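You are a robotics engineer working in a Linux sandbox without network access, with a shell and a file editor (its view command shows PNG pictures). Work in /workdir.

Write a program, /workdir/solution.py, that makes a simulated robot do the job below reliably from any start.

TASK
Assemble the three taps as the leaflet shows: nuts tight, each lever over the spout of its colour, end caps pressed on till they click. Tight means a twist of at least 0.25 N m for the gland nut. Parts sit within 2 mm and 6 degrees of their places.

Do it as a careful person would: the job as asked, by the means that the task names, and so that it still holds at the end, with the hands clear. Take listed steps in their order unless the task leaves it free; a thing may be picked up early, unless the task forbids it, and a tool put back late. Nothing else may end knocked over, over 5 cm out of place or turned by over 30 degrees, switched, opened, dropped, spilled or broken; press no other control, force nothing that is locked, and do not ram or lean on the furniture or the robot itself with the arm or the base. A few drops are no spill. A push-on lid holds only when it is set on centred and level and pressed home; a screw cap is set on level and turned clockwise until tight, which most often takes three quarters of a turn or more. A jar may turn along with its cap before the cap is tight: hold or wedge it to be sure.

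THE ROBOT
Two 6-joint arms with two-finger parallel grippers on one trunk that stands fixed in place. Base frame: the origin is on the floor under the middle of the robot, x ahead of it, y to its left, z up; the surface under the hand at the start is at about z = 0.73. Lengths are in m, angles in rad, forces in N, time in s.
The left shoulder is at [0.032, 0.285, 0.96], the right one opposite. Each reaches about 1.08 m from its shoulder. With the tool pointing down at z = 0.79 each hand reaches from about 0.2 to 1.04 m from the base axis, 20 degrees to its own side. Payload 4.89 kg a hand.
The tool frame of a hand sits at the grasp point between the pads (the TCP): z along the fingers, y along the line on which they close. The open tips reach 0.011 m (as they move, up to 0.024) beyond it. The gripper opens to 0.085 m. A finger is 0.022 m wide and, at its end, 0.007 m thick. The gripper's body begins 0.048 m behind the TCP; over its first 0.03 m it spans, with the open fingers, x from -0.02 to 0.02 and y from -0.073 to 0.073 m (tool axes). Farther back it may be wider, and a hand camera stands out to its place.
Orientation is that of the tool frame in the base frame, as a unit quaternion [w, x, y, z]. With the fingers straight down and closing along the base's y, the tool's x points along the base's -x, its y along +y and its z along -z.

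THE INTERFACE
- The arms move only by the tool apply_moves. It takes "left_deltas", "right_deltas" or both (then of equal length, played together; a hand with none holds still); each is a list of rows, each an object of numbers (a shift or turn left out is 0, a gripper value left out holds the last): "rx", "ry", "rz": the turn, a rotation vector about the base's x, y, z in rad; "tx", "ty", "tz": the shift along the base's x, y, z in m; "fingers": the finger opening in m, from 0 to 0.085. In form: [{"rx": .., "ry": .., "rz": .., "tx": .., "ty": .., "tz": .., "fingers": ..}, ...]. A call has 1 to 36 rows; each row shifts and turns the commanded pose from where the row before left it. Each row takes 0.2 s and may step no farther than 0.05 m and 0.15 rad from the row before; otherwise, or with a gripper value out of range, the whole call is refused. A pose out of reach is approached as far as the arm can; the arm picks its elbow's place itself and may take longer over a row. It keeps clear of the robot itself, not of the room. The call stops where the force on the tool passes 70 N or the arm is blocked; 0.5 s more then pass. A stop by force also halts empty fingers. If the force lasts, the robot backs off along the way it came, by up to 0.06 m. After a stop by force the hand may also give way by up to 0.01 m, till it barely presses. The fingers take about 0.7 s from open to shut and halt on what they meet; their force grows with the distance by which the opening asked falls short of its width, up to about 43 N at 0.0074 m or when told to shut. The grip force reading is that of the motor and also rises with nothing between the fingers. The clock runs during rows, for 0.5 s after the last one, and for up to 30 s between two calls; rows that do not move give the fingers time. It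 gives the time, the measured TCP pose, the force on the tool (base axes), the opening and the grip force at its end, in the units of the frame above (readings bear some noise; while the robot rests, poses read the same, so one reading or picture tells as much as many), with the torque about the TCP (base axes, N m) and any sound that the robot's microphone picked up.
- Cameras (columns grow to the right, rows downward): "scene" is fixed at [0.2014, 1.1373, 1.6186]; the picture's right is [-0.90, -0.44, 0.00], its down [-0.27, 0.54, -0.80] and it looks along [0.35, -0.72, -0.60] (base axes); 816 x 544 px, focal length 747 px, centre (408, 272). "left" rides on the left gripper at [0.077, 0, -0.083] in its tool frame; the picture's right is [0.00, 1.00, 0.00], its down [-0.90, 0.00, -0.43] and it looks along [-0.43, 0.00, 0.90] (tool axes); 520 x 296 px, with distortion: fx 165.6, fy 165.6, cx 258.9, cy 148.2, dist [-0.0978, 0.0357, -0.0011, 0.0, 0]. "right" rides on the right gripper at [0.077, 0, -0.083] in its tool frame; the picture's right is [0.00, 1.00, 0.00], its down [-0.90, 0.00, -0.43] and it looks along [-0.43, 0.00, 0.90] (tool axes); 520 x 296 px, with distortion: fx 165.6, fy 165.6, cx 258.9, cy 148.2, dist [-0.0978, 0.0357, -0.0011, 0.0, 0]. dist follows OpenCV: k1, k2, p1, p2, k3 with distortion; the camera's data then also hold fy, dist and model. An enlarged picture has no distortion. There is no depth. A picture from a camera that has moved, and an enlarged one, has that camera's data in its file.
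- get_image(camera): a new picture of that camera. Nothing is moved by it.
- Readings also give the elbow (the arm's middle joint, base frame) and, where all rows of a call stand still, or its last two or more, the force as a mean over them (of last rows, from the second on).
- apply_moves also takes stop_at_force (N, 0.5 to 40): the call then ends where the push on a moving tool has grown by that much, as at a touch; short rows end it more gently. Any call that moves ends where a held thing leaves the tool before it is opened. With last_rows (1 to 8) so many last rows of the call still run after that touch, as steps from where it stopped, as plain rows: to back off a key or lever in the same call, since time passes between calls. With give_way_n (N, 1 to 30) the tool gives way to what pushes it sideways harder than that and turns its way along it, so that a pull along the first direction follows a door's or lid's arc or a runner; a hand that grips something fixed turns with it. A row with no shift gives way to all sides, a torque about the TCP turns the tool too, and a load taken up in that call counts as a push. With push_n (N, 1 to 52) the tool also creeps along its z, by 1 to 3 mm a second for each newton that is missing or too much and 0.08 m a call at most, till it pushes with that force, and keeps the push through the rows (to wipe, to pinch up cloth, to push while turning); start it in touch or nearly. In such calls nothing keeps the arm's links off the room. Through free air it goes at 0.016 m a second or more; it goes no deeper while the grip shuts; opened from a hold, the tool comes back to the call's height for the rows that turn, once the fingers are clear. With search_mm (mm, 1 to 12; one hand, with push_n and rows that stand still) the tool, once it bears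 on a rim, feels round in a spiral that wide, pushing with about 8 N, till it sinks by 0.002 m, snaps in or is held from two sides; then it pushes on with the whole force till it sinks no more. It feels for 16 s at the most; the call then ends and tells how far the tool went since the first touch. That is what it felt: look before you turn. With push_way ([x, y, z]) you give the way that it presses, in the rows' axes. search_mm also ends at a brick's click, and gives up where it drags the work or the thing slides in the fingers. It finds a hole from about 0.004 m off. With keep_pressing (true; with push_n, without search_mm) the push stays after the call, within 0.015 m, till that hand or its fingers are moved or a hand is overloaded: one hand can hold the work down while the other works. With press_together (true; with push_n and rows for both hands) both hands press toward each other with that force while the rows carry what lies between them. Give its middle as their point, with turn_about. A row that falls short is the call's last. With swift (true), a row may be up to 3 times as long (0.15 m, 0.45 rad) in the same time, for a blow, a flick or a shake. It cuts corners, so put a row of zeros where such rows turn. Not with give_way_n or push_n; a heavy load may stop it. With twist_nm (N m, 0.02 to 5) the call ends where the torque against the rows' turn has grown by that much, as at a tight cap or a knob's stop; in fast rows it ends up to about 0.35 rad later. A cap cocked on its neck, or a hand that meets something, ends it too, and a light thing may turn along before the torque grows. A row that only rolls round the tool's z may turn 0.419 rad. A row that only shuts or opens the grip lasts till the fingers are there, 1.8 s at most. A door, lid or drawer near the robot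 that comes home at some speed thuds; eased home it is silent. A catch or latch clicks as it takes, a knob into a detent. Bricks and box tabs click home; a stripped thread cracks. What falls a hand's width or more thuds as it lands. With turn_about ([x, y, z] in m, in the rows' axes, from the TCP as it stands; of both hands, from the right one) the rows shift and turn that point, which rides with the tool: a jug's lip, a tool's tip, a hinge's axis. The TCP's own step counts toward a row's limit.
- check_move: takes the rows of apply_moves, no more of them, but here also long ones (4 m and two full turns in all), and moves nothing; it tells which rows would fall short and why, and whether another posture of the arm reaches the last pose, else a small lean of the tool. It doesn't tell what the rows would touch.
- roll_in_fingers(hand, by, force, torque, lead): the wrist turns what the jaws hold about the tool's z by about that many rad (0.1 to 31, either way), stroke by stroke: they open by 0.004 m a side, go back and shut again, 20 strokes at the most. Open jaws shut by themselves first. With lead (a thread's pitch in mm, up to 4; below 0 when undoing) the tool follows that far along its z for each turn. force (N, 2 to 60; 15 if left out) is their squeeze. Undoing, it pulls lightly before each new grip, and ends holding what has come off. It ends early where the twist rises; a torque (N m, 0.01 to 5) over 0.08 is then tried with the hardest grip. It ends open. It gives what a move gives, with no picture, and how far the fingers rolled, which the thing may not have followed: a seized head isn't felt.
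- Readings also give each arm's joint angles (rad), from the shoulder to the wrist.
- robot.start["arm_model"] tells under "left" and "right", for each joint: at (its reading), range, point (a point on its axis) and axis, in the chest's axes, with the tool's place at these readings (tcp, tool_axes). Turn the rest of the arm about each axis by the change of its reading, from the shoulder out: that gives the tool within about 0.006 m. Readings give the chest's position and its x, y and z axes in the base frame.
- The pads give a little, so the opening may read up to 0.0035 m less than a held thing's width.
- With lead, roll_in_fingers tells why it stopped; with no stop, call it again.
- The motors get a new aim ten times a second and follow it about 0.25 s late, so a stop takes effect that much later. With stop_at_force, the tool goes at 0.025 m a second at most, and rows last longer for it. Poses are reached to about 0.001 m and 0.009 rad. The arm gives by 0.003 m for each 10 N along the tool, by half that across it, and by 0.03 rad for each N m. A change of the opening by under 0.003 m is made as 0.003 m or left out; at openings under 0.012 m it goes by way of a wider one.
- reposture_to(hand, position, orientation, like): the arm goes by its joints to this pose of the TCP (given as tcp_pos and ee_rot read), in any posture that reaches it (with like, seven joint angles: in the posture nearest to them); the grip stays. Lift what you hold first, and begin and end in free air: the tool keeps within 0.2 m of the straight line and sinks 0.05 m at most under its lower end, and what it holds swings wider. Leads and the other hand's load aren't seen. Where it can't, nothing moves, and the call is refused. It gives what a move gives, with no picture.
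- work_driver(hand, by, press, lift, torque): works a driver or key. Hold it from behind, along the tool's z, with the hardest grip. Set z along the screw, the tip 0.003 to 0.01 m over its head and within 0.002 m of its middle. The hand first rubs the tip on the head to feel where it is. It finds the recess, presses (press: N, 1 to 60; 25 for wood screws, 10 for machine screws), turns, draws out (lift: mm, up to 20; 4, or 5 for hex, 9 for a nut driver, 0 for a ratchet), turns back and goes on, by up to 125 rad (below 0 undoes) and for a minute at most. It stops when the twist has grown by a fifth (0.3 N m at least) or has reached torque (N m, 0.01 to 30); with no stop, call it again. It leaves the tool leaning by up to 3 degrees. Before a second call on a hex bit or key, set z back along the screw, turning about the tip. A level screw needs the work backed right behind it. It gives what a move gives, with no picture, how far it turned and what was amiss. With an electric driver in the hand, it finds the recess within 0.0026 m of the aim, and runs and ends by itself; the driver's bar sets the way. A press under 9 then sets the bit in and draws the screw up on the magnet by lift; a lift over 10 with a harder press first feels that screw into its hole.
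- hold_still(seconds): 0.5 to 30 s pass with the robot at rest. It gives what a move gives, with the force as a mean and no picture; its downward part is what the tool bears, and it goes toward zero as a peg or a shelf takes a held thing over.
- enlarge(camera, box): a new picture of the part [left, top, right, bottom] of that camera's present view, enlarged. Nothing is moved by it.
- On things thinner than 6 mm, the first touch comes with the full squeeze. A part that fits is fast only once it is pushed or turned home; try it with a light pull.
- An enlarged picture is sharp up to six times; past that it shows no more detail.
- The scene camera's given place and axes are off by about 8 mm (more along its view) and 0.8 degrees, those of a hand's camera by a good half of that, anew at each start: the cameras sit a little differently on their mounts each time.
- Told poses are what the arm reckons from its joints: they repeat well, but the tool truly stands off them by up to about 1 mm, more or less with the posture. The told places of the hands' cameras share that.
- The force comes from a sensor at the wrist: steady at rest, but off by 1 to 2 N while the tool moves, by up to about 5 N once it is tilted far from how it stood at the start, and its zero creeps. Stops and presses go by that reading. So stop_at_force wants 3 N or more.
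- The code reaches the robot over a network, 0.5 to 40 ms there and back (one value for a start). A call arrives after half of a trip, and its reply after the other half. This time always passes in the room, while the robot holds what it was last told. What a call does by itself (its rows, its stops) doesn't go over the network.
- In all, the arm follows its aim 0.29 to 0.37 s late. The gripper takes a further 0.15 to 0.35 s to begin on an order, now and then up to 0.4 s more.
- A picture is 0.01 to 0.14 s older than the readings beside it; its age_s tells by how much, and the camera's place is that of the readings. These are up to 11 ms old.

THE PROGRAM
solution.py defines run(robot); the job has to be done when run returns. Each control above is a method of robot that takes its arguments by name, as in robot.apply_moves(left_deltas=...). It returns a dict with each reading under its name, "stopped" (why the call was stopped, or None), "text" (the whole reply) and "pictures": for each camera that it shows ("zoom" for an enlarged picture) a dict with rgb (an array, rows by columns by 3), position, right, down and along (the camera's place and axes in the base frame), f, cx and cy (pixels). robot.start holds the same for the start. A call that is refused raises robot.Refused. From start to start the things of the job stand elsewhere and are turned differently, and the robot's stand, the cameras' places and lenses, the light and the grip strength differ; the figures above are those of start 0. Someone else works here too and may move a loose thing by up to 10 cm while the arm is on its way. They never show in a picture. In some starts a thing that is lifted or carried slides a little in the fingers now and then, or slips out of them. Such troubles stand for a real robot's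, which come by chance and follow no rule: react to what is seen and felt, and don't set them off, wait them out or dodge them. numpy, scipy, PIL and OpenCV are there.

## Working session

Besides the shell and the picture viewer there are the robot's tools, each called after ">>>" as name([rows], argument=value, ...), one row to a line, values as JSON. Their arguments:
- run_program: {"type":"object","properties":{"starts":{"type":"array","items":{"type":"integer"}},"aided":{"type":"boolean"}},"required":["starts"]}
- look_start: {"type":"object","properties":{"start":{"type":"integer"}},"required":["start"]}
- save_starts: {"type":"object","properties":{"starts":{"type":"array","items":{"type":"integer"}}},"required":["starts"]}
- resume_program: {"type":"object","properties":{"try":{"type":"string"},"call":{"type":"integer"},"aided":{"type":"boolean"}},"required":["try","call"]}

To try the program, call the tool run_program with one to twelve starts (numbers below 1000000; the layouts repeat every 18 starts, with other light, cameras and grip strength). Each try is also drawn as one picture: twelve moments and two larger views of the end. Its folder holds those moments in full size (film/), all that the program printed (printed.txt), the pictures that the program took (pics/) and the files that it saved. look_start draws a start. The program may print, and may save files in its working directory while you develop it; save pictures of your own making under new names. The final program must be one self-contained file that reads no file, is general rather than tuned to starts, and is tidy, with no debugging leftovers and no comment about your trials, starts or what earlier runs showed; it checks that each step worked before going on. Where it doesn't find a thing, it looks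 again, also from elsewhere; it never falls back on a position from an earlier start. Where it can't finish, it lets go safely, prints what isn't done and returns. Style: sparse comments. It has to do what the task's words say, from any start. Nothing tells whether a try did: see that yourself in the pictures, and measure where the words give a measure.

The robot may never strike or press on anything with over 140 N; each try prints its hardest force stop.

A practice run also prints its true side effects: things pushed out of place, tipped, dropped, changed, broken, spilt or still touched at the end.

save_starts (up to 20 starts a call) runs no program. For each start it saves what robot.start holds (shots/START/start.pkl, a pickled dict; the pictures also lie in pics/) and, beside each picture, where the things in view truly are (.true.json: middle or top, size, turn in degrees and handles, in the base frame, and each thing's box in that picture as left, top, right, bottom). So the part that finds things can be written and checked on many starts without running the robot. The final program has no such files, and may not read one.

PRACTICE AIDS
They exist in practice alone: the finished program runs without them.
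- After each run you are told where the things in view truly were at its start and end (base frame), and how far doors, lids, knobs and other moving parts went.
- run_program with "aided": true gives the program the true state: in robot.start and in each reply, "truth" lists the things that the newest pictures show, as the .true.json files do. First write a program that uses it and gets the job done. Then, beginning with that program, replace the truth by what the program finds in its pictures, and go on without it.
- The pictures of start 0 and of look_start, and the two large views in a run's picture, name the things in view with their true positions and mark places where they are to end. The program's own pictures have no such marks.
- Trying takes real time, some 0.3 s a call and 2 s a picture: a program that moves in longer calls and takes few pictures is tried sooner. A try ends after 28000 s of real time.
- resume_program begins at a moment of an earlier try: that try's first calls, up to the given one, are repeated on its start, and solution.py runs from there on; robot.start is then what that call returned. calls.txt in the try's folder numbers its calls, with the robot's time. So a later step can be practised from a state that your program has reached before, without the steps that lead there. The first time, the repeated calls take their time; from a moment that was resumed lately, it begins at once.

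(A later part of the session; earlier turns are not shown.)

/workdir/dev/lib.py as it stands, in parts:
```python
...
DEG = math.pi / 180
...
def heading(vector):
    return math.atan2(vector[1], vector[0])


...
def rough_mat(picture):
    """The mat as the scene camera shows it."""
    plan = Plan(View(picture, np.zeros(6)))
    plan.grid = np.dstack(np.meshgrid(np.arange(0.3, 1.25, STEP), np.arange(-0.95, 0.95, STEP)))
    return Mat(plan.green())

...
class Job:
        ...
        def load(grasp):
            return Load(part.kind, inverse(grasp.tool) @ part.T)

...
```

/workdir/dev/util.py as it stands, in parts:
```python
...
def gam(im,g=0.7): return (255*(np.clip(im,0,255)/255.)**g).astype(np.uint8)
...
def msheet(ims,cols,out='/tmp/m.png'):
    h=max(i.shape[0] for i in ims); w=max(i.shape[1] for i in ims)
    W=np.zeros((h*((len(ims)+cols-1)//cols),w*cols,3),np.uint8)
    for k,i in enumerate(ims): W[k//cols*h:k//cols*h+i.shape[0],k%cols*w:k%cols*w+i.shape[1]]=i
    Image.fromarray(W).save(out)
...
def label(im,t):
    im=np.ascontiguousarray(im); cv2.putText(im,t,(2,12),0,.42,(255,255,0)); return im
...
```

```bash
cd /workdir && cat src/60_job.py | head -330
```

```text
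# ---------------------------------------------------------------- the job

TWISTS = (0.4, 0.4, 0.4, 0.4, 0.34, 0.34, 0.3, 0.3)  # the later ones are for pads that slip on the nut
RING_SQUEEZE = 0.025
ATTEMPTS = 10
CALIBRATION_POSES = (  # facing, lean, ahead, aside, height
    (0, 0, 0.05, 0, 0.10), (0, -0.4, 0, 0, 0.12), (0, 0.5, -0.04, 0, 0.12), (1.3, 0, 0.02, 0, 0.09),
    (2.6, 0, 0.04, 0, 0.09), (0.6, 0, 0, 0.09, 0.12), (0, 0, 0.03, 0, 0.22), (-0.6, 0, 0, -0.09, 0.12),
    (-1.3, 0, 0.02, 0, 0.09), (-2.6, 0, 0.04, 0, 0.09))


class Job:
    """The worker is the arm nearer to the bar; the helper passes it what lies beyond its reach."""

    def __init__(self, robot):
        readings = dict(robot.start)
        self.troubles = (Trouble, robot.Refused, ValueError)
        self.arms = [Arm(robot, readings, side) for side in ("left", "right")]
        self.worker, self.helper = self.arms
        self.parked = set()
        self.bench = Bench(rough_mat(robot.start["pictures"]["scene"]))

    # ------------------------------------------------------------ getting about

    def park(self, arm):
        if arm not in self.parked:
            place = [arm.base[0] + 0.36, arm.base[1] * 1.43, TABLE + 0.32]
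            self.travel(arm, pose(place, downward(0)), alone=False)
            self.parked.add(arm)

    def travel(self, arm, goal, opening=None, alone=True):
        """Takes the hand to the goal, over whatever stands between."""
        if alone:
            self.park(self.arms[arm is self.arms[0]])
        self.parked.discard(arm)
        room, start = Room(self.bench), arm.tool
        boxes = arm.bulk(max(arm.opening, opening or 0))
        best = None
        for rise in (None, 0, 0.02, 0.04, 0.07, 0.1, 0.14, 0.18):
            route = [goal]
            if rise is not None:
                level = max(start[2, 3], goal[2, 3]) + rise
                route = [arm.within_reach(shifted(T, (level - T[2, 3]) * UP)) for T in (start, goal)] + route
            elif apart(start[:3, 3], goal[:3, 3]) > 0.12 and min(start[2, 3], goal[2, 3]) < RIM_TOP + 0.06:
                continue
            margin = min(room.clearance(T, boxes) for T in arm.course(route, 0.015)[len(route) // 2])
            if best is None or margin > best[0] + MM:
                best = margin, route
            if margin > 0.018:
                break
        stride = 0.025 if arm.load else 0.04
        stopped = arm.go(*best[1], stride=stride, fingers=opening)
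        if not stopped and np.linalg.norm(arm.tool[:3, 3] - goal[:3, 3]) > 0.003:
            stopped = arm.go(goal, stride=stride)
        if stopped:
            raise Trouble(f"the {arm.side} arm was stopped: {stopped}")

    def free(self, arm, tool, gap=0.012):
        return Room(self.bench).clearance(tool, arm.bulk(arm.opening)) > gap and arm.reaches(tool)

    def look(self, arm, point, radius):
        view = arm.look(point, radius)
        if self.bench.taps:
            view.hiders.append((BAR, self.bench.bar))
        return view

    # ------------------------------------------------------------ looking round

    def overlook(self, points, arms, twist=0.0):
        """Pictures from well above these points, each by the nearest of the arms."""
        views = []
        for arm in arms[::-1]:
            for point in points:
                if arm is not min(arms, key=lambda other: apart(other.base, point)):
                    continue
                facing = 0.4 * arm.outward(point) + twist
                ideal = pose([*point[:2] + 0.04 * along(facing)[:2], TABLE + 0.25], downward(facing))
                nearer = (shifted(ideal, -back * along(arm.outward(point))) for back in np.arange(0, 0.3, 0.02))
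                tool = next((T for T in nearer if self.free(arm, T, 0.05)), None)
                if tool is not None:
                    self.travel(arm, tool, None if arm.load else 0.085)
                    views.append(self.look(arm, point, 0.125))
        return views

    def tiles(self, margin):
        mat = self.bench.mat
        across, lengthwise = mat.half + [-0.02, 0.02] + margin
        columns = np.linspace(-lengthwise, lengthwise, 2 + int(2 * lengthwise / 0.25))
        rows = np.linspace(-across, across + 0.02, 2 + int(2 * across / 0.2))
        return carry(mat.T, [(x, y, 0) for k, y in enumerate(columns) for x in rows[::(-1) ** k]])

    def calibrate(self, arm, marks):
        """Looks at the marks, (shape, pose) each, from all round; solves for the camera's mount and their places."""
        first = np.array([T[:3, 3] for _, T in marks])
        places, middle, sights, before = first, first.mean(0), [], arm.mount.copy()

        def misfit(x):
            errors = [x[:6] / np.repeat([4 * MM, 0.5 * DEG], 3), (x[6:] - first.ravel()) / (15 * MM)]
            for view, index, uv in sights:
                view.remount(x[:6])
                place = x[6 + 3 * index:9 + 3 * index]
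                error = (view.pixel(place) - uv) / view.scale(place) / (0.25 * MM)
                errors.append(error / (1 + error @ error / 16) ** 0.25)
            return np.concatenate(errors)

        for facing, lean, ahead, aside, height in CALIBRATION_POSES:
            facing += arm.outward(middle)
            place = middle + spin(facing) @ [ahead, aside, height]
            place[2] = max(place[2], TABLE + 0.13)
            tool = arm.within_reach(pose(place, downward(facing, lean)))
            if not self.free(arm, tool, 0.025):
                continue
            self.travel(arm, tool)
            for index, (shape, T) in enumerate(marks):
                if arm.sees(arm.tool, places[index], 0.02):
                    view = arm.look(places[index], 0.036)
                    T, score = locate(shape, [pose(places[index], T[:3, :3])], [view], 0.015, [0.02] * 3 + [0.01] * 3)
                    if score > 0.35:
                        sights.append((view, index, view.pixel(T[:3, 3])))
            x = least_squares(misfit, np.r_[arm.mount, places.ravel()], x_scale=MM).x
            arm.mount[:], places = x[:6], x[6:].reshape(-1, 3)
        errors = np.abs(misfit(np.r_[arm.mount, places.ravel()])[6 + places.size:])
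        if len(sights) < 4 * len(marks) or np.percentile(errors, 90) > 2.5:
            arm.mount[:] = before
            raise Missing(f"the {arm.side} camera could not be checked")
        arm.calibrated = True
        return places

    def survey(self, attempt):
        """Finds the bar, the mat, the leaflet and the parts; later attempts look wider and from other sides."""
        bench = self.bench
        views = self.overlook(self.tiles(min(0.02 * attempt, 0.12)), self.arms, (0, 0.7, -0.7)[attempt % 3])
        if not self.worker.calibrated:
            if not bench.find_bar(views):
                raise Missing("the bar is not to be seen")
            self.worker, self.helper = sorted(self.arms, key=lambda arm: max(apart(arm.base, T[:3, 3]) for T in bench.taps))
            bench.set_taps(self.calibrate(self.worker, [(HOUSING, tap) for tap in bench.taps]))
        if not self.helper.calibrated:
            bench.survey_floor(views)
            bench.note_parts([view for view in views if view.mount is self.helper.mount])
            marks = [part for part in bench.parts if not part.kind.keyed and part.score > 0.8 and part.tilt < 3 * DEG]
            for part in sorted(marks, key=lambda part: abs(apart(self.helper.base, part.middle) - 0.6))[:3]:
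                with contextlib.suppress(Missing):
                    self.calibrate(self.helper, [(part.kind.shape, part.T)])
                    break
        for view in views:
            view.remount(view.mount)
        bench.survey_floor(views)
        bench.note_parts(views)

    def search(self, point, attempt):
        """Looks again for parts round this point."""
        arms = [self.worker] if apart(self.worker.base, point) < 0.9 else self.arms
        spots = [np.r_[point[:2] + [x, y], MAT_TOP] for x, y in ((-0.07, -0.05), (0.07, -0.05), (0.07, 0.05), (-0.07, 0.05))]
        self.bench.note_parts(self.overlook(spots, arms, (0, 0.7, -0.7)[attempt % 3]))

    def two_views(self, arm, point, radius, last, opening=None):
        """Close pictures of the point from one side, and then from the pose `last`."""
        asides = (shifted(last, spin(facing_of(last)) @ [ahead, aside, up]) for up in (0.01, 0.04, 0.08)
                  for ahead, aside in ((0.06, 0), (0.03, 0.06), (0.03, -0.06), (0, 0.07), (0, -0.07)))
        asides = (T for T in asides if arm.sees(T, point, 0.01) and not self.bench.hides(point, arm.eye(T)))
        views = []
        for tool in [*itertools.islice((T for T in asides if self.free(arm, T, 0.02)), 1), last]:
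            self.travel(arm, tool, opening)
            views.append(self.look(arm, point, radius))
        return views

    def inspect(self, arm, part, grasp):
        """Measures the part, ending over it."""
        views = self.two_views(arm, part.middle, part.kind.size + 0.018, above(grasp, part), grasp.opening)
        seen = measure(part, views, self.bench)
        self.bench.parts.remove(part)
        if seen is None:
            self.bench.doubted.append(part)
            raise Missing(f"the {part.kind.name} is not where it was", part.middle)
        self.bench.parts.append(seen)
        return seen

    def sight_tap(self, index, tool):
        """Measures the tap's place from near this pose of the tool, past what the hand holds."""
        arm, bench = self.worker, self.bench
        stack, tap = STACKS[bench.stages[index]], bench.taps[index]
        top = tap[:3, 3] + 0.015 * UP * (bench.stages[index] > 0)

        def in_sight(T):
            points, _ = stack.edges(tap, arm.eye(T))
            return arm.sees(T, top, 0.015) * np.mean(unhidden(points, arm.eye(T), arm.hiders(T)))

        poses = [arm.within_reach(shifted(tool, spin(facing_of(tool)) @ [ahead, aside, up])) for up in (0.04, 0.07)
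                 for ahead, aside in ((0, 0), (0.035, 0), (0.065, 0), (0.02, 0.05), (0.02, -0.05))]
        self.travel(arm, max((T for T in poses if self.free(arm, T)), key=lambda T: min(in_sight(T), 0.85), default=poses[0]))
        T, score = locate(stack, [tap], [self.look(arm, top, 0.04)], 0.012, [0.02, 0.02, 0.0003, 0.001, 0.001, 0.03])
        if score < 0.33:
            return False
        moved = (T - tap)[:3, 3] * [1, 1, 0]
        bench.taps[index] = shifted(tap, moved)
        return np.linalg.norm(moved) < 0.004

    def find_bar_again(self):
        bench = self.bench
        for spread in (0.08, 0.15):
            near = carry(bench.bar, [(x * spread, y * spread, 0) for x, y in ((-1, -1), (1, -1), (1, 1), (-1, 1))])
            if bench.find_bar(self.overlook(near * [1, 1, 0] + MAT_TOP * UP, [self.worker])):
                return
        raise Trouble("the bar is not where it was")

    def on_tap(self, index, views):
        """The tap's next part, if the views show it there."""
        tap, stage = self.bench.taps[index], self.bench.stages[index]
        kind = KINDS[stage]
        for view in views:
            view.hiders.append((STACKS[stage], tap))
        play = [0.001, 0.001, 0.004, 0.03, 0.03, 0.1]
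        guesses = [tap @ pose(height * UP) for height in np.arange(kind.seat, entry(kind), 0.004)]
        low, high = (Part(kind, locate(kind.shape, some, views, 0.005, play)[0], views) for some in (guesses[:1], guesses[1:]))
        part = high if high.score > low.score + 0.05 else low
        return part if part.score > 0.6 and apart(part.T[:3, 3], tap[:3, 3]) < 0.005 else None

    def examine_tap(self, index):
        arm, tap = self.worker, self.bench.taps[index]
        kind = KINDS[self.bench.stages[index]]
        top = carry(tap, (kind.seat + kind.height) * UP)
        tool = arm.within_reach(pose(tap[:3, 3] + 0.105 * UP, downward(arm.outward(top))))
        return self.on_tap(index, self.two_views(arm, top, kind.size + 0.025, tool, 0.07))

    # ------------------------------------------------------------ taking and setting down

    def pick(self, arm, part, grasp, rise=0.012):
        kind, hover = part.kind, above(grasp, part)
        self.travel(arm, hover, grasp.opening)
        if abs(arm.opening - grasp.opening) > 0.003:
            arm.grip(grasp.opening)
        if arm.go(grasp.tool, stride=0.004, stop_at_force=5):
            arm.go(arm.tool @ pose(-MM * UP))
        if pad_cover(kind, part.T, arm.tool) > 2 * MM:
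            arm.grip(RING_SQUEEZE if kind is RINGS else 0)
            arm.load = Load(kind, centred(kind, inverse(arm.tool) @ part.T))
        self.bench.parts = [other for other in self.bench.parts if other is not part]
        if not arm.holds():
            self.let_go(arm, grasp.opening, hover)
            raise Missing(f"the {kind.name} was missed", part.middle)
        if arm.go(shifted(arm.tool, rise * UP), stride=0.005, stop_at_force=12) and arm.holds():
            self.let_go(arm, grasp.opening, hover)
            raise Missing(f"the {kind.name} is caught", part.middle)
        if arm.holds() and hover[2, 3] > arm.tool[2, 3]:
            arm.go(arm.within_reach(shifted(hover, 0.005 * UP)), stride=0.015)
        self.check_load(arm)

    def let_go(self, arm, opening, then):
        arm.grip(opening)
        arm.load = None
        arm.go(arm.within_reach(then), stride=0.02)

    def check_load(self, arm):
        """Measures how the part sits between the fingers."""
        kind, held = arm.load
        if arm.holds():
            view = arm.look(carry(arm.tool @ held, kind.middle), kind.size + 0.014)
            view.hiders = view.hiders[:1]
            T, score = measure_held(kind, held, arm.opening, view)
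            if score > 0.45 * kind.usual:
                arm.load = Load(kind, T)
                return
        raise Trouble(f"the {kind.name} is not in the hand as it was")

    def placing(self, arm, load, spots, upright):
        """Where the arm can set the part down so that the worker can go on with it."""
        spots = [spot for spot in spots if apart(arm.base, spot) < 0.9][:24:2]
        return next((tool for spot in spots for tool in placings(arm, load, spot, self.bench, self.worker, upright)), None)

    def set_down(self, arm, tool):
        kind, before = arm.load
        self.travel(arm, shifted(tool, 0.03 * UP))
        self.check_load(arm)
        arm.go(shifted(tool @ before @ inverse(arm.load.T), 0.008 * UP), stride=0.01)
        arm.touch(-0.016 * UP, 4)
        T = arm.tool @ arm.load.T
        self.let_go(arm, arm.load.width + 0.013, arm.tool @ pose(-(0.03 + 0.5 * kind.height) * UP))
        part = Part(kind, self.bench.mat.rests(kind, T)[0], [arm.look(carry(T, kind.middle), kind.size + 0.02)])
        part.score = max(part.score, 1.0)
        self.bench.parts.append(part)
        return part

    def unload(self, arm):
        """Sets down by feel whatever the fingers still hold; tells where to look for it."""
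        kind, held = arm.load
        self.bench.fallen.add(kind)
        arm.call("hold_still", seconds=1)
        if arm.grips():
            arm.go(arm.within_reach(shifted(arm.tool, max(0, RIM_TOP + 0.14 - arm.tool[2, 3]) * UP)), stride=0.01)
            spots = free_spots(self.bench, self.worker, kind, arm.tool[:3, 3])
            tool = self.placing(arm, arm.load, spots, True)
            if tool is None:
                spot = min(spots[:100], key=lambda spot: max(apart(arm.base, spot), 0.8))
                tool = pose(spot + 0.03 * UP, downward(arm.outward(spot)))
                tool = shifted(tool, np.linalg.norm(held[:3, 3]) * UP)
            with contextlib.suppress(Trouble):
                self.travel(arm, arm.within_reach(shifted(tool, 0.045 * UP)))
                arm.touch(-0.1 * UP, 4)
        place = arm.tool[:3, 3]
        self.let_go(arm, max(arm.opening, arm.load.width) + 0.013, arm.tool @ pose(-0.06 * UP))
        return place

    def plan(self, part, index):
        """The arm, its grasp, and the pose for setting the part down first where it cannot go straight to the tap."""
        def load(grasp):
            return Load(part.kind, inverse(grasp.tool) @ part.T)

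        if part.tilt < 45 * DEG:
            tap = self.bench.taps[index]
            direct = [(grasp.cost + 0.2 * self.worker.askew(tool), grasp)
                      for grasp in itertools.islice(grasps(self.worker, part, self.bench, square=True), 6)
                      for tool in itertools.islice(fittings(self.worker, load(grasp), tap), 1)]
            if direct:
                return self.worker, min(direct, key=lambda option: option[0])[1], None
        choices = [(arm, grasp) for arm in (self.worker, self.helper) if apart(arm.base, part.middle) < 1.12
                   for grasp in itertools.islice(grasps(arm, part, self.bench), 30)]
        choices.sort(key=lambda choice: choice[1].cost)
        spots = free_spots(self.bench, self.worker, part.kind, part.middle, part)
        for upright in (True, False)[:1 + (part.tilt > 45 * DEG)]:
            for arm, grasp in choices:
                lean = abs(grasp.pitch) if upright else abs(math.pi / 2 - abs(grasp.pitch))
                tool = self.placing(arm, load(grasp), spots, upright) if lean < 56 * DEG else None
                if tool is not None:
                    return arm, grasp, tool
        return None

    def fetch(self, index):
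```

```bash
cd /workdir && cat src/60_job.py | tail -n +331; cat dev/trace.py dev/fake.py dev/surv.py dev/util.py
```

```text
        """Gets the tap's next part into the worker's hand."""
        kind = KINDS[self.bench.stages[index]]
        colour = self.bench.colours[index] if kind is LEVERS else None
        parts = self.bench.loose(kind, colour)
        if not parts:
            raise Missing(f"no {colour or 'further'} {kind.name} is to be seen")
        parts.sort(key=lambda part: part.tilt + apart(self.worker.base, part.middle) + 5 * max(0, 0.8 - part.score))
        part, plan = next(((part, plan) for part in parts if (plan := self.plan(part, index))), (parts[0], None))
        for _ in range(8):
            if plan is None:
                break
            arm = plan[0]
            part = self.inspect(arm, part, plan[1])
            if colour not in (None, part.colour):
                raise Trouble("that lever has another colour")
            plan = self.plan(part, index)
            if plan is None or plan[0] is not arm:
                continue
            self.pick(arm, part, plan[1])
            if plan[2] is None:
                return
            part = self.set_down(arm, plan[2])
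            plan = self.plan(part, index)
        raise Missing(f"the {kind.name} cannot be taken where it lies", part.middle)

    def take_off(self, index, part):
        """Lifts a part that has stuck on its way down off the tap."""
        arm, kind, axes = self.worker, part.kind, part.T[:3, :3]
        closings = [side * axes[:, 0] for side in SIGNS] + [along(arm.outward(part.middle) + math.pi / 2)] * (not kind.keyed)
        tools = [grasp_pose(part, frame(closing, -axes[:, 2]), 0, 0, self.bench.mat) for closing in closings]
        tool = min(tools, key=arm.askew)
        rise = self.bench.taps[index][2, 3] + entry(kind) + 0.01 - part.T[2, 3]
        self.pick(arm, part, Grasp(tool, kind.width + 0.013, 0, 0), rise)

    # ------------------------------------------------------------ moving the bar

    def slide_bar(self, shift):
        """Slides the bar over the mat by one of its empty housings."""
        arm, bench = self.worker, self.bench
        tools = [bench.taps[index] @ pose((tip_reach(0.038) - 0.032) * UP, downward(side * math.pi / 2))
                 for index in (1, 0, 2) for side in SIGNS if bench.stages[index] == 0]
        tool = next((T for T in tools if arm.reaches(T, shifted(T, shift), shifted(T, 0.06 * UP))), None)
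        if tool is None:
            raise Trouble("the bar cannot be taken hold of")
        self.travel(arm, shifted(tool, 0.06 * UP), 0.058)
        if not arm.go(tool, stride=0.004, stop_at_force=6) and abs(arm.grip(0) - 0.038) < 0.005:
            start = arm.tool[:3, 3]
            arm.go(shifted(arm.tool, shift), stride=0.003, stop_at_force=40)
            bench.set_taps([tap[:3, 3] + (arm.tool[:3, 3] - start) * [1, 1, 0] for tap in bench.taps])
        self.let_go(arm, 0.058, shifted(arm.tool, 0.07 * UP))

    def draw_bar_near(self):
        """Makes sure that the worker can get straight over each tap."""
        arm, bench = self.worker, self.bench

        def served(shift):
            places = [tap[:3, 3] + shift + 0.078 * UP for tap in bench.taps]
            return arm.reaches(*(pose(place, downward(arm.outward(place))) for place in places))

        def clear(shift):
            points = np.vstack([carry(part.T, kind.shape.points) for kind in KINDS for part in bench.loose(kind)])
            points = carry(inverse(shifted(bench.bar, shift)), points)[:, :2]
            return not ((points > PLATE[:2, 0] - 0.006) & (points < PLATE[:2, 1] + 0.006)).all(1).any()

        if served(np.zeros(3)):
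            return
        far = max((tap[:3, 3] for tap in bench.taps), key=lambda place: apart(arm.base, place))
        shifts = (-length * along(arm.outward(far) + angle) for length in np.arange(0.01, 0.16, 0.005)
                  for angle in (0, 0.3, -0.3, 0.6, -0.6))
        shift = next((shift for shift in shifts if served(shift * 0.9) and clear(shift)), None)
        if shift is None:
            raise Trouble("there is no room to draw the bar near")
        self.slide_bar(shift)
        bench.set_taps(self.calibrate(arm, [(STACKS[stage], tap) for stage, tap in zip(bench.stages, bench.taps)]))
        if not served(np.zeros(3)):
            raise Trouble("the bar is still too far off")

    # ------------------------------------------------------------ fitting

    def foot(self, index):
        """The height of the held part's foot over the tap's rim."""
        return (self.worker.tool @ self.worker.load.T)[2, 3] - self.bench.taps[index][2, 3]

    def fitting(self, index):
        tool = next(fittings(self.worker, self.worker.load, self.bench.taps[index]), None)
        if tool is None:
            raise Trouble("the tap is out of reach")
        return tool

    def sink(self, index):
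        """Presses the held part down lightly, feeling round if it sticks; tells whether it has arrived."""
        arm, kind = self.worker, self.worker.load.kind
        arm.touch((kind.seat - entry(kind) - 0.008) * UP)
        for options in ({}, {"search_mm": 3}):
            for _ in range(5):
                if not arm.holds():
                    return False
                before = self.foot(index)
                arm.push(8, **options)
                options = {}
                if self.foot(index) > before - 0.0015:
                    break
            if self.foot(index) < home(kind):
                return arm.holds()
        return False

    def lower(self, index):
        """Lowers the held part onto the tap until it is home."""
        arm = self.worker
        kind = arm.load.kind
        for _ in range(4):
            if not self.sight_tap(index, self.fitting(index)):
                self.find_bar_again()
                if not (self.sight_tap(index, self.fitting(index)) or self.sight_tap(index, self.fitting(index))):
                    raise Trouble("the tap is not to be seen")
            self.check_load(arm)
            if between(arm.load.T[:3, 2], -UP) > 12 * DEG or pad_cover(kind, arm.load.T, np.eye(4)) < 2 * MM:
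                raise Trouble(f"the {kind.name} has slid in the fingers")
            tool = self.fitting(index)
            self.travel(arm, arm.within_reach(shifted(tool, 0.02 * UP)))
            arm.settle(tool, arm.load.T[:3, 3])
            if self.sink(index):
                return
            if arm.holds():
                arm.go(shifted(arm.tool, (entry(kind) + 0.01 - self.foot(index)) * UP), stride=0.005, stop_at_force=15)
            self.check_load(arm)
        raise Trouble(f"the {kind.name} does not go home")

    def tighten(self, index, nut):
        arm = self.worker
        tool = pose([*self.bench.taps[index][:2, 3], nut[2, 3] + 0.0245], downward(facing_of(arm.tool)))
        if not arm.load:
            self.travel(arm, arm.within_reach(shifted(tool, 0.07 * UP)), NUTS.width + 0.016)
            arm.go(shifted(tool, 0.04 * UP))
            if arm.go(tool, stride=0.004, stop_at_force=5):
                raise Trouble("the fingers do not get round the gland nut")
        elif np.hypot(*arm.load.T[:2, 3]) > 0.0025 or between(arm.tool[:3, 2], -UP) > 2 * DEG:
            arm.grip(NUTS.width + 0.016)
            arm.settle(tool, [0, 0, 0.02])
        arm.load = None
        stops = 0
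        for twist in TWISTS:
            reply = arm.call("roll_in_fingers", hand=arm.side, by=25, force=25, torque=twist, lead=2)
            stops += "twist" in (reply["stopped"] or "")
            if stops == 2:
                break
        return stops > 0

    def press_cap(self, index):
        """Presses till the cap clicks, first as it is held and then with the fingertips."""
        def clicked():
            return any("snap" in sound or "click" in sound for sound in arm.sounds)

        arm = self.worker
        top = self.bench.taps[index][:3, 3] + (CAPS.seat + CAPS.height) * UP
        if arm.load:
            arm.push(26)
            self.let_go(arm, CAPS.width + 0.013, shifted(arm.tool, 0.03 * UP))
        for force in (26, 36):
            if not clicked():
                tool = pose(top + (tip_reach(0) + 0.012) * UP, downward(facing_of(arm.tool)))
                self.travel(arm, arm.within_reach(shifted(tool, 0.02 * UP)))
                arm.grip(0)
                arm.settle(tool, tip_reach(0) * UP)
                arm.touch(-0.018 * UP)
                arm.push(force)
                arm.go(arm.within_reach(shifted(arm.tool, 0.03 * UP)))
        return clicked()

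    def mount(self, index, part):
        """Puts the next part on the tap; `part` is given where that already sits there."""
        arm, bench = self.worker, self.bench
        tap, kind = bench.taps[index], KINDS[bench.stages[index]]
        if part is None or part.T[2, 3] - tap[2, 3] > home(kind):
            if part is None:
                self.draw_bar_near()
                self.fetch(index)
            else:
                self.take_off(index, part)
            arm.sounds.clear()
            self.lower(index)
        tap, T = bench.taps[index], arm.tool @ arm.load.T if arm.load else part.T
        fast = self.tighten(index, T) if kind is NUTS else self.press_cap(index) if kind is CAPS else True
        clear = shifted(arm.tool, (tap[2, 3] + 0.095 - arm.tool[2, 3]) * UP)
        self.let_go(arm, max(arm.opening, kind.width + 0.013), clear)

        def seated(part):
            return part is not None and abs(part.T[2, 3] - tap[2, 3] - kind.seat) < 0.003

        view = self.look(arm, carry(tap, (kind.seat + 0.7 * kind.height) * UP), kind.size + 0.015)
        if not (fast and (seated(self.on_tap(index, [view])) or seated(self.examine_tap(index)))):
            raise Trouble(f"the {kind.name} is not seated")
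        bench.stages[index] += 1

    # ------------------------------------------------------------ the whole job

    def recover(self, trouble, index, attempt):
        """Empties the hands and looks again for what went astray; gives the part if it is on the tap."""
        bench, missing = self.bench, isinstance(trouble, Missing)
        tap, places = bench.taps[index][:3, 3], list(trouble.args[1:]) if missing else []
        if missing:
            at_tap = any(apart(place, tap) < 0.02 for place in places)
        else:
            at_tap = apart(self.worker.tool[:3, 3], tap) < 0.1
        places += [self.unload(arm) for arm in self.arms if arm.load]
        thorough = attempt % 4 == 3 or missing and not places
        part = self.examine_tap(index) if at_tap or thorough else None
        if part is None:
            if at_tap or attempt > 3:
                bench.fallen.add(KINDS[bench.stages[index]])
            if thorough:
                self.survey(attempt)
            elif places or at_tap:
                self.search((places or [tap])[-1], attempt)
        return part

    def step(self, index):
        """Fits the tap's next part, in several attempts if need be."""
        trouble = None
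        for attempt in range(ATTEMPTS):
            try:
                return self.mount(index, self.recover(trouble, index, attempt - 1) if trouble else None)
            except self.troubles as error:
                trouble = error
        print(f"Tap {index + 1}: {trouble.args[0]}.")
        self.empty_hands()

    def empty_hands(self):
        for arm in self.arms:
            if arm.load:
                with contextlib.suppress(*self.troubles):
                    self.unload(arm)

    def assemble(self):
        bench = self.bench
        for attempt in range(4):
            with contextlib.suppress(*self.troubles):
                self.survey(attempt)
                break
        if not self.worker.calibrated:
            print("The bar with the taps was not found.")
            return
        for stage, index in itertools.product(range(len(KINDS)), range(3)):
            if bench.stages[index] == stage:
                self.step(index)

    def finish(self):
        """Leaves the hands empty and clear, and tells what is not done."""
        self.empty_hands()
        for arm in self.arms:
            with contextlib.suppress(*self.troubles):
                self.park(arm)
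        for index, stage in enumerate(self.bench.stages):
            if stage < len(KINDS):
                print(f"Not done on tap {index + 1}: {', '.join(kind.name for kind in KINDS[stage:])}.")


def run(robot):
    job = Job(robot)
    try:
        job.assemble()
    finally:
        job.finish()


# ---- dev tracing
import pickle, time, traceback
np.set_printoptions(precision=1, suppress=True, linewidth=200, legacy='1.25')
LOG = []; JOB = []; T0 = time.time()
def dbg(*a):
    with open('trace.txt', 'a') as f: print('%6.0f' % (JOB[0].arms[0].readings['clock'] if JOB else 0), *a, file=f)
def keep(tag, shape, T, views):
    with open('log.pkl', 'ab') as f:
        pickle.dump((tag, shape.__dict__, T, [{**v.__dict__, 'smooth': None, 'fields': {}, 'rgb': v.rgb.astype(np.uint8), 'hiders': [(h.__dict__, p) for h, p in v.hiders]} for v in views]), f)
def pp(p): return '%s %s tilt%.0f yaw%.0f s%.2f w%.2f sh%.2f' % (p.kind.name, p.middle * 1000, p.tilt / DEG, heading(p.T[:3, 0]) / DEG, p.score, p.warmth, p.shade)
def wrap(owner, name, after=None, before=None):
    f = owner[name] if isinstance(owner, dict) else getattr(owner, name)
    def g(*a, **k):
        if before: before(*a, **k)
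        r = f(*a, **k)
        if after: after(r, *a, **k)
        return r
    if isinstance(owner, dict): owner[name] = g
    else: setattr(owner, name, g)
G = globals(); LAST = {}
wrap(G, 'locate', lambda r, shape, guesses, views, *a: LAST.update(r=r, shape=shape, guess=guesses[0], views=views))
def last(tag):
    keep(tag, LAST['shape'], LAST['r'][0], LAST['views']); o = inverse(LAST['guess']) @ LAST['r'][0]
    return 'off %s rot %s score %.2f' % (o[:3, 3] * 1000, turn_vector(o) / DEG, LAST['r'][1])
wrap(Job, '__init__', lambda r, s, robot: JOB.append(s))
wrap(Job, 'calibrate', lambda r, s, arm, marks: dbg('calibrated', arm.side, arm.mount * 1000, r.ravel() * 1000))
def _notes(r, s, views):
    dbg('parts:', len(s.parts), 'mat', s.mat.T[:2, 3] * 1000, s.mat.half * 2000, 'leaflet', np.array(s.leaflet_span) * 1000)
    for p in sorted(s.parts, key=lambda p: KINDS.index(p.kind)): dbg('    ', pp(p))
wrap(Bench, 'note_parts', _notes)
wrap(Bench, 'find_bar', lambda r, s, views: dbg('find_bar', r, s.taps and (s.bar[:3, 3] * 1000, round(heading(s.bar[:3, 0]) / DEG, 1), s.colours, s.bands(np.array([T[:3, 3] for T in s.taps]), views) * 100)))
def _measure(r, part, views, bench):
    T = r.T if r else LAST['r'][0]; keep('measure ' + part.kind.name + ('' if r else ' FAIL'), part.kind.shape, T, views)
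    dbg('  measured', pp(r or Part(part.kind, T, views)), [round(float(agreement(part.kind.shape, T, [v])), 2) for v in views], 'moved %.1f' % (apart(T[:3, 3], part.T[:3, 3]) * 1000), '' if r else 'FAIL')
wrap(G, 'measure', _measure)
def _held(r, kind, held, opening, view):
    keep('held ' + kind.name, oval_ring(opening) if kind is RINGS else kind.shape, view.tool @ r[0], [view])
    dbg('  held', r[0][:3, 3] * 1000, 'd', (r[0] - held)[:3, 3] * 1000, 'tilt %.1f' % (between(r[0][:3, 2], -UP) / DEG), 'score %.2f' % r[1])
wrap(G, 'measure_held', _held)
wrap(Job, 'mount', before=lambda s, i, p: dbg('MOUNT', KINDS[s.bench.stages[i]].name, i, 'perched' if p else '', 'real %.0f cpu %.0f' % (time.time() - T0, time.process_time())))
wrap(Job, 'pick', before=lambda s, arm, part, g, *a: dbg('  pick', arm.side, 'facing %.0f pitch %.0f open %.0f cost %.2f' % (facing_of(g.tool) / DEG, g.pitch / DEG, g.opening * 1000, g.cost)))
wrap(Job, 'set_down', lambda r, s, arm, tool, *a: dbg('  set down', arm.side, pp(s.bench.parts[-1])))
wrap(Job, 'sight_tap', lambda r, s, i, tool: dbg('  tap', r, last('tap')))
def _on_tap(r, s, i, views):
    k = KINDS[s.bench.stages[i]]; T = r.T if r else LAST['r'][0]; keep('seated ' + k.name + ('' if r else ' FAIL'), k.shape, T, views)
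    o = inverse(s.bench.taps[i] @ pose(k.seat * UP)) @ T
    dbg('  seated' if r else '  seated FAIL', len(views), 'off', o[:3, 3] * 1000, 'rot', turn_vector(o) / DEG, 's%.2f' % Part(k, T, views).score)
wrap(Job, 'on_tap', _on_tap)
wrap(Job, 'recover', before=lambda s, t, *a: dbg('TROUBLE', repr(t), '' if isinstance(t, Trouble) else ''.join(traceback.format_exception(t))))
wrap(Job, 'slide_bar', lambda r, s, shift: dbg('slid bar', shift * 1000, s.bench.bar[:3, 3] * 1000))
wrap(Job, 'unload', lambda r, s, arm: dbg('  unloaded', r * 1000))
wrap(Job, 'search', before=lambda s, p, a: dbg('SEARCH', p * 1000, a))
wrap(Job, 'finish', before=lambda s: dbg('FINISH', s.bench.stages, 'real %.0f cpu %.0f' % (time.time() - T0, time.process_time())))
_survey = Job.survey
def survey_(s, a):
    dbg('SURVEY', a)
    try: _survey(s, a)
    except Exception as e: dbg('SURVEY FAILED', ''.join(traceback.format_exception(e))); raise
Job.survey = survey_
def _call(r, arm, control, **k):
    opts = {a: b for a, b in k.items() if not a.endswith('deltas') and a != 'hand'}
    rows = k.get(arm.side + '_deltas', [])
    extra = [l for l in r['text'].split('\n') if l and not l.startswith(('left_', 'right_', 'chest', 'clock', 'left joints', 'right joints'))]
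    if opts or extra or (len(rows) == 1 and list(rows[0]) == ['fingers']):
        s = JOB[0]; foot = ''
        if arm.load and s.bench.taps:
            p = (arm.tool @ arm.load.T)[:3, 3]; t = min(s.bench.taps, key=lambda T: apart(T[:3, 3], p))
            foot = 'foot %s' % ((p - t[:3, 3]) * 1000) if apart(t[:3, 3], p) < 0.02 else 'z %.1f' % (p[2] * 1000)
        else: foot = 'tcp %s' % (arm.tool[:3, 3] * 1000)
        opts.pop('push_way', None)
        dbg('   ', opts or (rows[0] if len(rows) == 1 else 'move'), foot, 'F', arm.reading('wrist_force'), 'o %.1f g %.0f' % (arm.opening * 1000, arm.reading('gripper_force')), [e.replace('the force on the tool changed by as much as was asked; the commanded pose now lies on the row\'s line, as far along as the tool got', 'touch')[:150] for e in extra] or '')
wrap(Arm, 'call', _call)
import sys; sys.path.insert(0,'/workdir/dev')
from util import *
class R:
    Refused=KeyError
def mkpart(kind,T,colour=0):
    p=Part.__new__(Part); p.kind=kind; p.T=T; p.score=1; p.warmth=colour; return p
def mkjob(layout,taps,mat,span):
    r=R(); r.start=pickle.load(open(f'/workdir/shots/{layout}/start.pkl','rb'))
    j=Job(r); b=j.bench
    b.mat.T=pose([*mat,MAT_TOP]); b.mat.half=np.array([.175,.4595]); b.leaflet_span=span
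    b.set_taps(np.array(taps)); return j
import sys,re; sys.path.insert(0,'/workdir/dev')
from util import *
def load_survey(run):
    """bench and tile views of a run's first survey"""
    d=glob.glob(f'/workdir/runs/{run}')[0]; tr=open(d+'/trace.txt').read()
    num=lambda s:np.array([float(x) for x in s.split()])*1e-3
    m={}
    for side,a,b in re.findall(r'calibrated (\w+) \[(.*?)\] \[(.*?)\]',tr): m.setdefault(side,(num(a),num(b)))
    views=[]
    calls=open(d+'/calls.txt').read().split('\n')
    fs=sorted(glob.glob(d+'/pics/*zoom.png'))[:15]
    nr=sum(json.load(open(f[:-4]+'.json'))['along'][1]>0.02 and json.load(open(f[:-4]+'.json'))['position'][1]<0.2 or json.load(open(f[:-4]+'.json'))['position'][1]<-0.1 for f in fs)
    for f in fs:
        j=json.load(open(f[:-4]+'.json'))
        side='right' if len(views)<nr else 'left'
        v=loadview(f,m[side][0] if side in m else np.zeros(6)); v.side=side; v.name=f[-12:-9]
        if len(views)>=15: break
        views.append(v)
    bench=Bench(Mat(np.array([[0,0],[1,1],[0,1.]])))
    bench.set_taps(m['left'][1].reshape(3,3))
    for v in views: v.hiders=[(BAR,bench.bar)]
    bench.survey_floor(views)
    return bench,views
def truth(start):
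    return json.load(open(f'/workdir/shots/{start%18}/pics/000_scene.true.json'))['things']

def report(st,bench):
    tr=truth(st); out=[]; used=set()
    for t in tr[1:]:
        c=np.array(t['centre']); near=[p for p in bench.parts if p.kind.name.split()[-1] in t['name'] and apart(p.middle,c)<0.012]
        if not near: out.append('MISS %s %s'%(t['name'],c))
        elif t['name']=='tap cartridge' and (near[0].tilt>1)!=(c[2]<.76): out.append('POSE %s'%c)
    o={}
    for p in sorted(bench.parts,key=lambda p:(KINDS.index(p.kind),-p.score)): o.setdefault(p.kind.name[-6:],[]).append('%.2f'%p.score+('t%.0f'%(p.tilt/DEG) if p.tilt>.06 else ''))
    print(st,' | '.join(k+' '+' '.join(v) for k,v in o.items()),out,flush=True)
if __name__=='__main__':
    for run in sys.argv[1:]:
        t=time.time(); bench,views=load_survey(run); bench.note_parts(views); print(''.join(v.side[0] for v in views),'%.0fs'%(time.time()-t),end=' '); report(int(run.split('start')[1]),bench)
import sys,pickle,json,glob,time; sys.path.insert(0,'/workdir/dev')
from lib import *
from PIL import Image
np.set_printoptions(precision=2,suppress=True,linewidth=160,legacy='1.25')
def revive(d):
    v=View.__new__(View); v.__dict__=dict(d); v.rgb=v.rgb.astype(np.float32); v.smooth=cv2.GaussianBlur(v.rgb,(0,0),0.8); v.fields={}; return v
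def loadview(f,mount=np.zeros(6)):
    d=json.load(open(f[:-4]+'.json')); d['rgb']=np.array(Image.open(f).convert('RGB')); return View(d,mount)
def gam(im,g=0.7): return (255*(np.clip(im,0,255)/255.)**g).astype(np.uint8)
def overlay(v,items,scale=1,crop=None):
    im=gam(cv2.resize(v.rgb,None,fx=scale,fy=scale,interpolation=cv2.INTER_CUBIC))
    for sh,T in items:
        for u in (v.trace(sh,T)[1]+.5)*scale-.5:
            x,y=int(round(u[0])),int(round(u[1])); im[y:y+1+(scale>1.2),x:x+1+(scale>1.2)]=(255,0,0)
    if crop:
        c=int(np.clip(v.pixel(items[0][1][:3,3])[0]*scale,crop*scale/2,im.shape[1]-crop*scale/2)); im=im[:,c-int(crop*scale/2):c+int(crop*scale/2)]
    return im
def msheet(ims,cols,out='/tmp/m.png'):
    h=max(i.shape[0] for i in ims); w=max(i.shape[1] for i in ims)
    W=np.zeros((h*((len(ims)+cols-1)//cols),w*cols,3),np.uint8)
    for k,i in enumerate(ims): W[k//cols*h:k//cols*h+i.shape[0],k%cols*w:k%cols*w+i.shape[1]]=i
    Image.fromarray(W).save(out)
def tilts(T,amounts=(12,24)):
    return [T]+[pose(T[:3,3],turn(a*DEG*along(k*math.pi/4))@T[:3,:3]) for a in amounts for k in range(8)]
def mkshape(d):
    s=Shape.__new__(Shape); s.__dict__=d; return s
def loadlog_old(f):
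    out=[]
    for t,s,T,vs in pickle.load(open(f,'rb')):
        vs=[revive(v) for v in vs]
        for v in vs: v.hiders=[(mkshape(h),p) for h,p in v.hiders]
        out.append((t,mkshape(s),T,vs))
    return out
def label(im,t):
    im=np.ascontiguousarray(im); cv2.putText(im,t,(2,12),0,.42,(255,255,0)); return im
def loadlog(f,want=lambda t:True):
    out=[]
    with open(f,'rb') as h:
        while True:
            try: t,s,T,vs=pickle.load(h)
            except EOFError: break
            if not want(t): continue
            vs=[revive(v) for v in vs]
            for v in vs: v.hiders=[(mkshape(h_),p) for h_,p in v.hiders]
            out.append((t,mkshape(s),T,vs))
    return out
```

```bash
cd /workdir && cat > /tmp/sc.py <<'E'
import sys; sys.path.insert(0,'/workdir/dev')
from util import *
ims=[]
for l in (2,8,11,6):
    ims.append(label(gam(np.array(Image.open(f'/workdir/shots/{l}/pics/000_scene.png').convert('RGB')).astype(np.float32),0.8),str(l)))
msheet(ims,2)
for l in range(18):
    s=pickle.load(open(f'/workdir/shots/{l}/start.pkl','rb'))
    m=rough_mat(s['pictures']['scene'])
    print(l,m.T[:2,3],m.half,round(heading(m.T[:3,0])/DEG,1),'ends',m.T[1,3]-m.half[1],m.T[1,3]+m.half[1],'L',s['left_tcp_pos'],'R',s['right_tcp_pos'])
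E
python3 /tmp/sc.py; grep -n "leant" runs/*/trace.txt | cut -c1-260 | head
```

```text
0 [0.76 0.12] [0.18 0.47] 0.1 ends -0.3552844490165913 0.5931684936638081 L [0.5284, 0.1863, 1.0562] R [0.516, -0.2195, 1.1015]
1 [0.8  0.16] [0.17 0.45] -0.3 ends -0.28461198185117337 0.6115645584884415 L [0.6432, 0.2554, 1.0957] R [0.557, -0.3138, 1.0896]
2 [0.66 0.32] [0.18 0.47] -0.3 ends -0.14831380773328018 0.7935675852372475 L [0.4904, 0.3931, 1.041] R [0.5563, -0.0667, 1.0437]
3 [0.72 0.21] [0.18 0.48] -0.6 ends -0.2685909892307323 0.690865459560017 L [0.5688, 0.3186, 1.0133] R [0.5376, -0.1588, 1.0975]
4 [0.7  0.25] [0.17 0.45] 0.7 ends -0.20461429435152295 0.7053159602298189 L [0.6602, 0.2857, 1.0728] R [0.5862, -0.2409, 1.0235]
5 [0.81 0.12] [0.18 0.47] 0.2 ends -0.3497627339899044 0.5892481170236568 L [0.5095, 0.2337, 1.044] R [0.5466, -0.305, 1.0345]
6 [0.87 0.18] [0.18 0.48] 0.0 ends -0.3018000215529901 0.6543999999999506 L [0.5471, 0.2449, 1.0289] R [0.5925, -0.205, 1.0189]
7 [0.8  0.18] [0.17 0.46] -2.5 ends -0.28229564717912037 0.6359729199757512 L [0.6322, 0.224, 1.075] R [0.598, -0.2741, 1.0237]
8 [0.74 0.2 ] [0.17 0.46] -1.5 ends -0.25983367992403417 0.6617466671562424 L [0.5589, 0.2469, 1.0505] R [0.6176, -0.2069, 1.0835]
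9 [0.69 0.23] [0.18 0.46] 0.1 ends -0.234966187234888 0.6925071165523624 L [0.6567, 0.3929, 1.0952] R [0.5343, -0.1694, 1.0425]
10 [0.76 0.23] [0.18 0.45] -1.8 ends -0.2219917127622943 0.6863292107118946 L [0.6111, 0.2813, 1.0916] R [0.5353, -0.1664, 1.0356]
11 [0.84 0.19] [0.17 0.46] -0.2 ends -0.2631552914812148 0.651311228676039 L [0.5741, 0.2362, 1.0848] R [0.529, -0.186, 1.0563]
12 [0.68 0.14] [0.18 0.47] -0.6 ends -0.3232239519093016 0.6128167544338683 L [0.568, 0.265, 1.0276] R [0.6063, -0.345, 1.0297]
13 [0.69 0.29] [0.17 0.45] 0.4 ends -0.15951600331948018 0.7333240773169778 L [0.6883, 0.3537, 1.0278] R [0.5574, -0.2179, 1.0069]
14 [0.75 0.21] [0.17 0.45] 0.5 ends -0.2435223304556386 0.6579955064581411 L [0.5064, 0.2407, 1.0802] R [0.6521, -0.2496, 1.0899]
15 [0.71 0.3 ] [0.18 0.46] 0.0 ends -0.15900004119867783 0.7621999999999474 L [0.6292, 0.2654, 1.0449] R [0.6382, -0.253, 1.0801]
16 [0.83 0.17] [0.18 0.48] 0.2 ends -0.3035962944385332 0.6508550410625261 L [0.6402, 0.2358, 1.0568] R [0.6263, -0.2307, 1.0378]
17 [0.78 0.18] [0.18 0.47] -4.1 ends -0.2910701035711634 0.6423040031645166 L [0.5657, 0.2287, 1.0585] R [0.5145, -0.223, 0.999]
runs/018_start128/trace.txt:2:    11     move tcp [ 685.5 -287.9 1005. ] F [-0.3 -0.2 -0.1] o 85.3 g 0 ['the right forearm leant on something, up to 69 N', 'hardest press of base, trunk or arm so far: 67 N', 'stops so far: 1', 'stopped in row 8 (right hand): t
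runs/018_start128/trace.txt:26:    20     move tcp [ 694.5 -293.5 1004.1] F [ 0.   0.2 -0.2] o 85.3 g 0 ['the right forearm leant on something, up to 30 N', 'hardest press of base, trunk or arm so far: 67 N', 'stops so far: 2', 'stopped in row 8 (right hand): 
runs/018_start128/trace.txt:47:    22     move tcp [ 481.2 -198.   979.4] F [-0.1  0.3  0.3] o 85.3 g 0 ['the right forearm leant on something, up to 9 N', 'hardest press of base, trunk or arm so far: 67 N', 'stops so far: 2']
runs/018_start128/trace.txt:50:    28     move tcp [ 783.5 -268.3  990. ] F [-0.4  0.2 -0.3] o 85.3 g 0 ['the right forearm leant on something, up to 32 N', 'hardest press of base, trunk or arm so far: 67 N', 'stops so far: 3', 'stopped in row 4 (right hand): 
runs/018_start128/trace.txt:71:    31     move tcp [ 464.3 -192.6  980.5] F [-0.5 -0.6 -0.3] o 85.3 g 0 ['the right forearm leant on something, up to 10 N', 'hardest press of base, trunk or arm so far: 67 N', 'stops so far: 3']
runs/018_start128/trace.txt:75:    38     move tcp [ 800.7 -267.5  991.4] F [0.1 0.  0.2] o 85.3 g 0 ['the right forearm leant on something, up to 42 N', 'hardest press of base, trunk or arm so far: 67 N', 'stops so far: 4', 'stopped in row 5 (right hand): the
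runs/018_start128/trace.txt:96:    39     move tcp [ 795.6 -267.7  990.9] F [ 0.1 -0.3  0. ] o 85.3 g 0 ['the right forearm leant on something, up to 47 N', 'hardest press of base, trunk or arm so far: 67 N', 'stops so far: 5', 'stopped in row 2 (right hand): 
```

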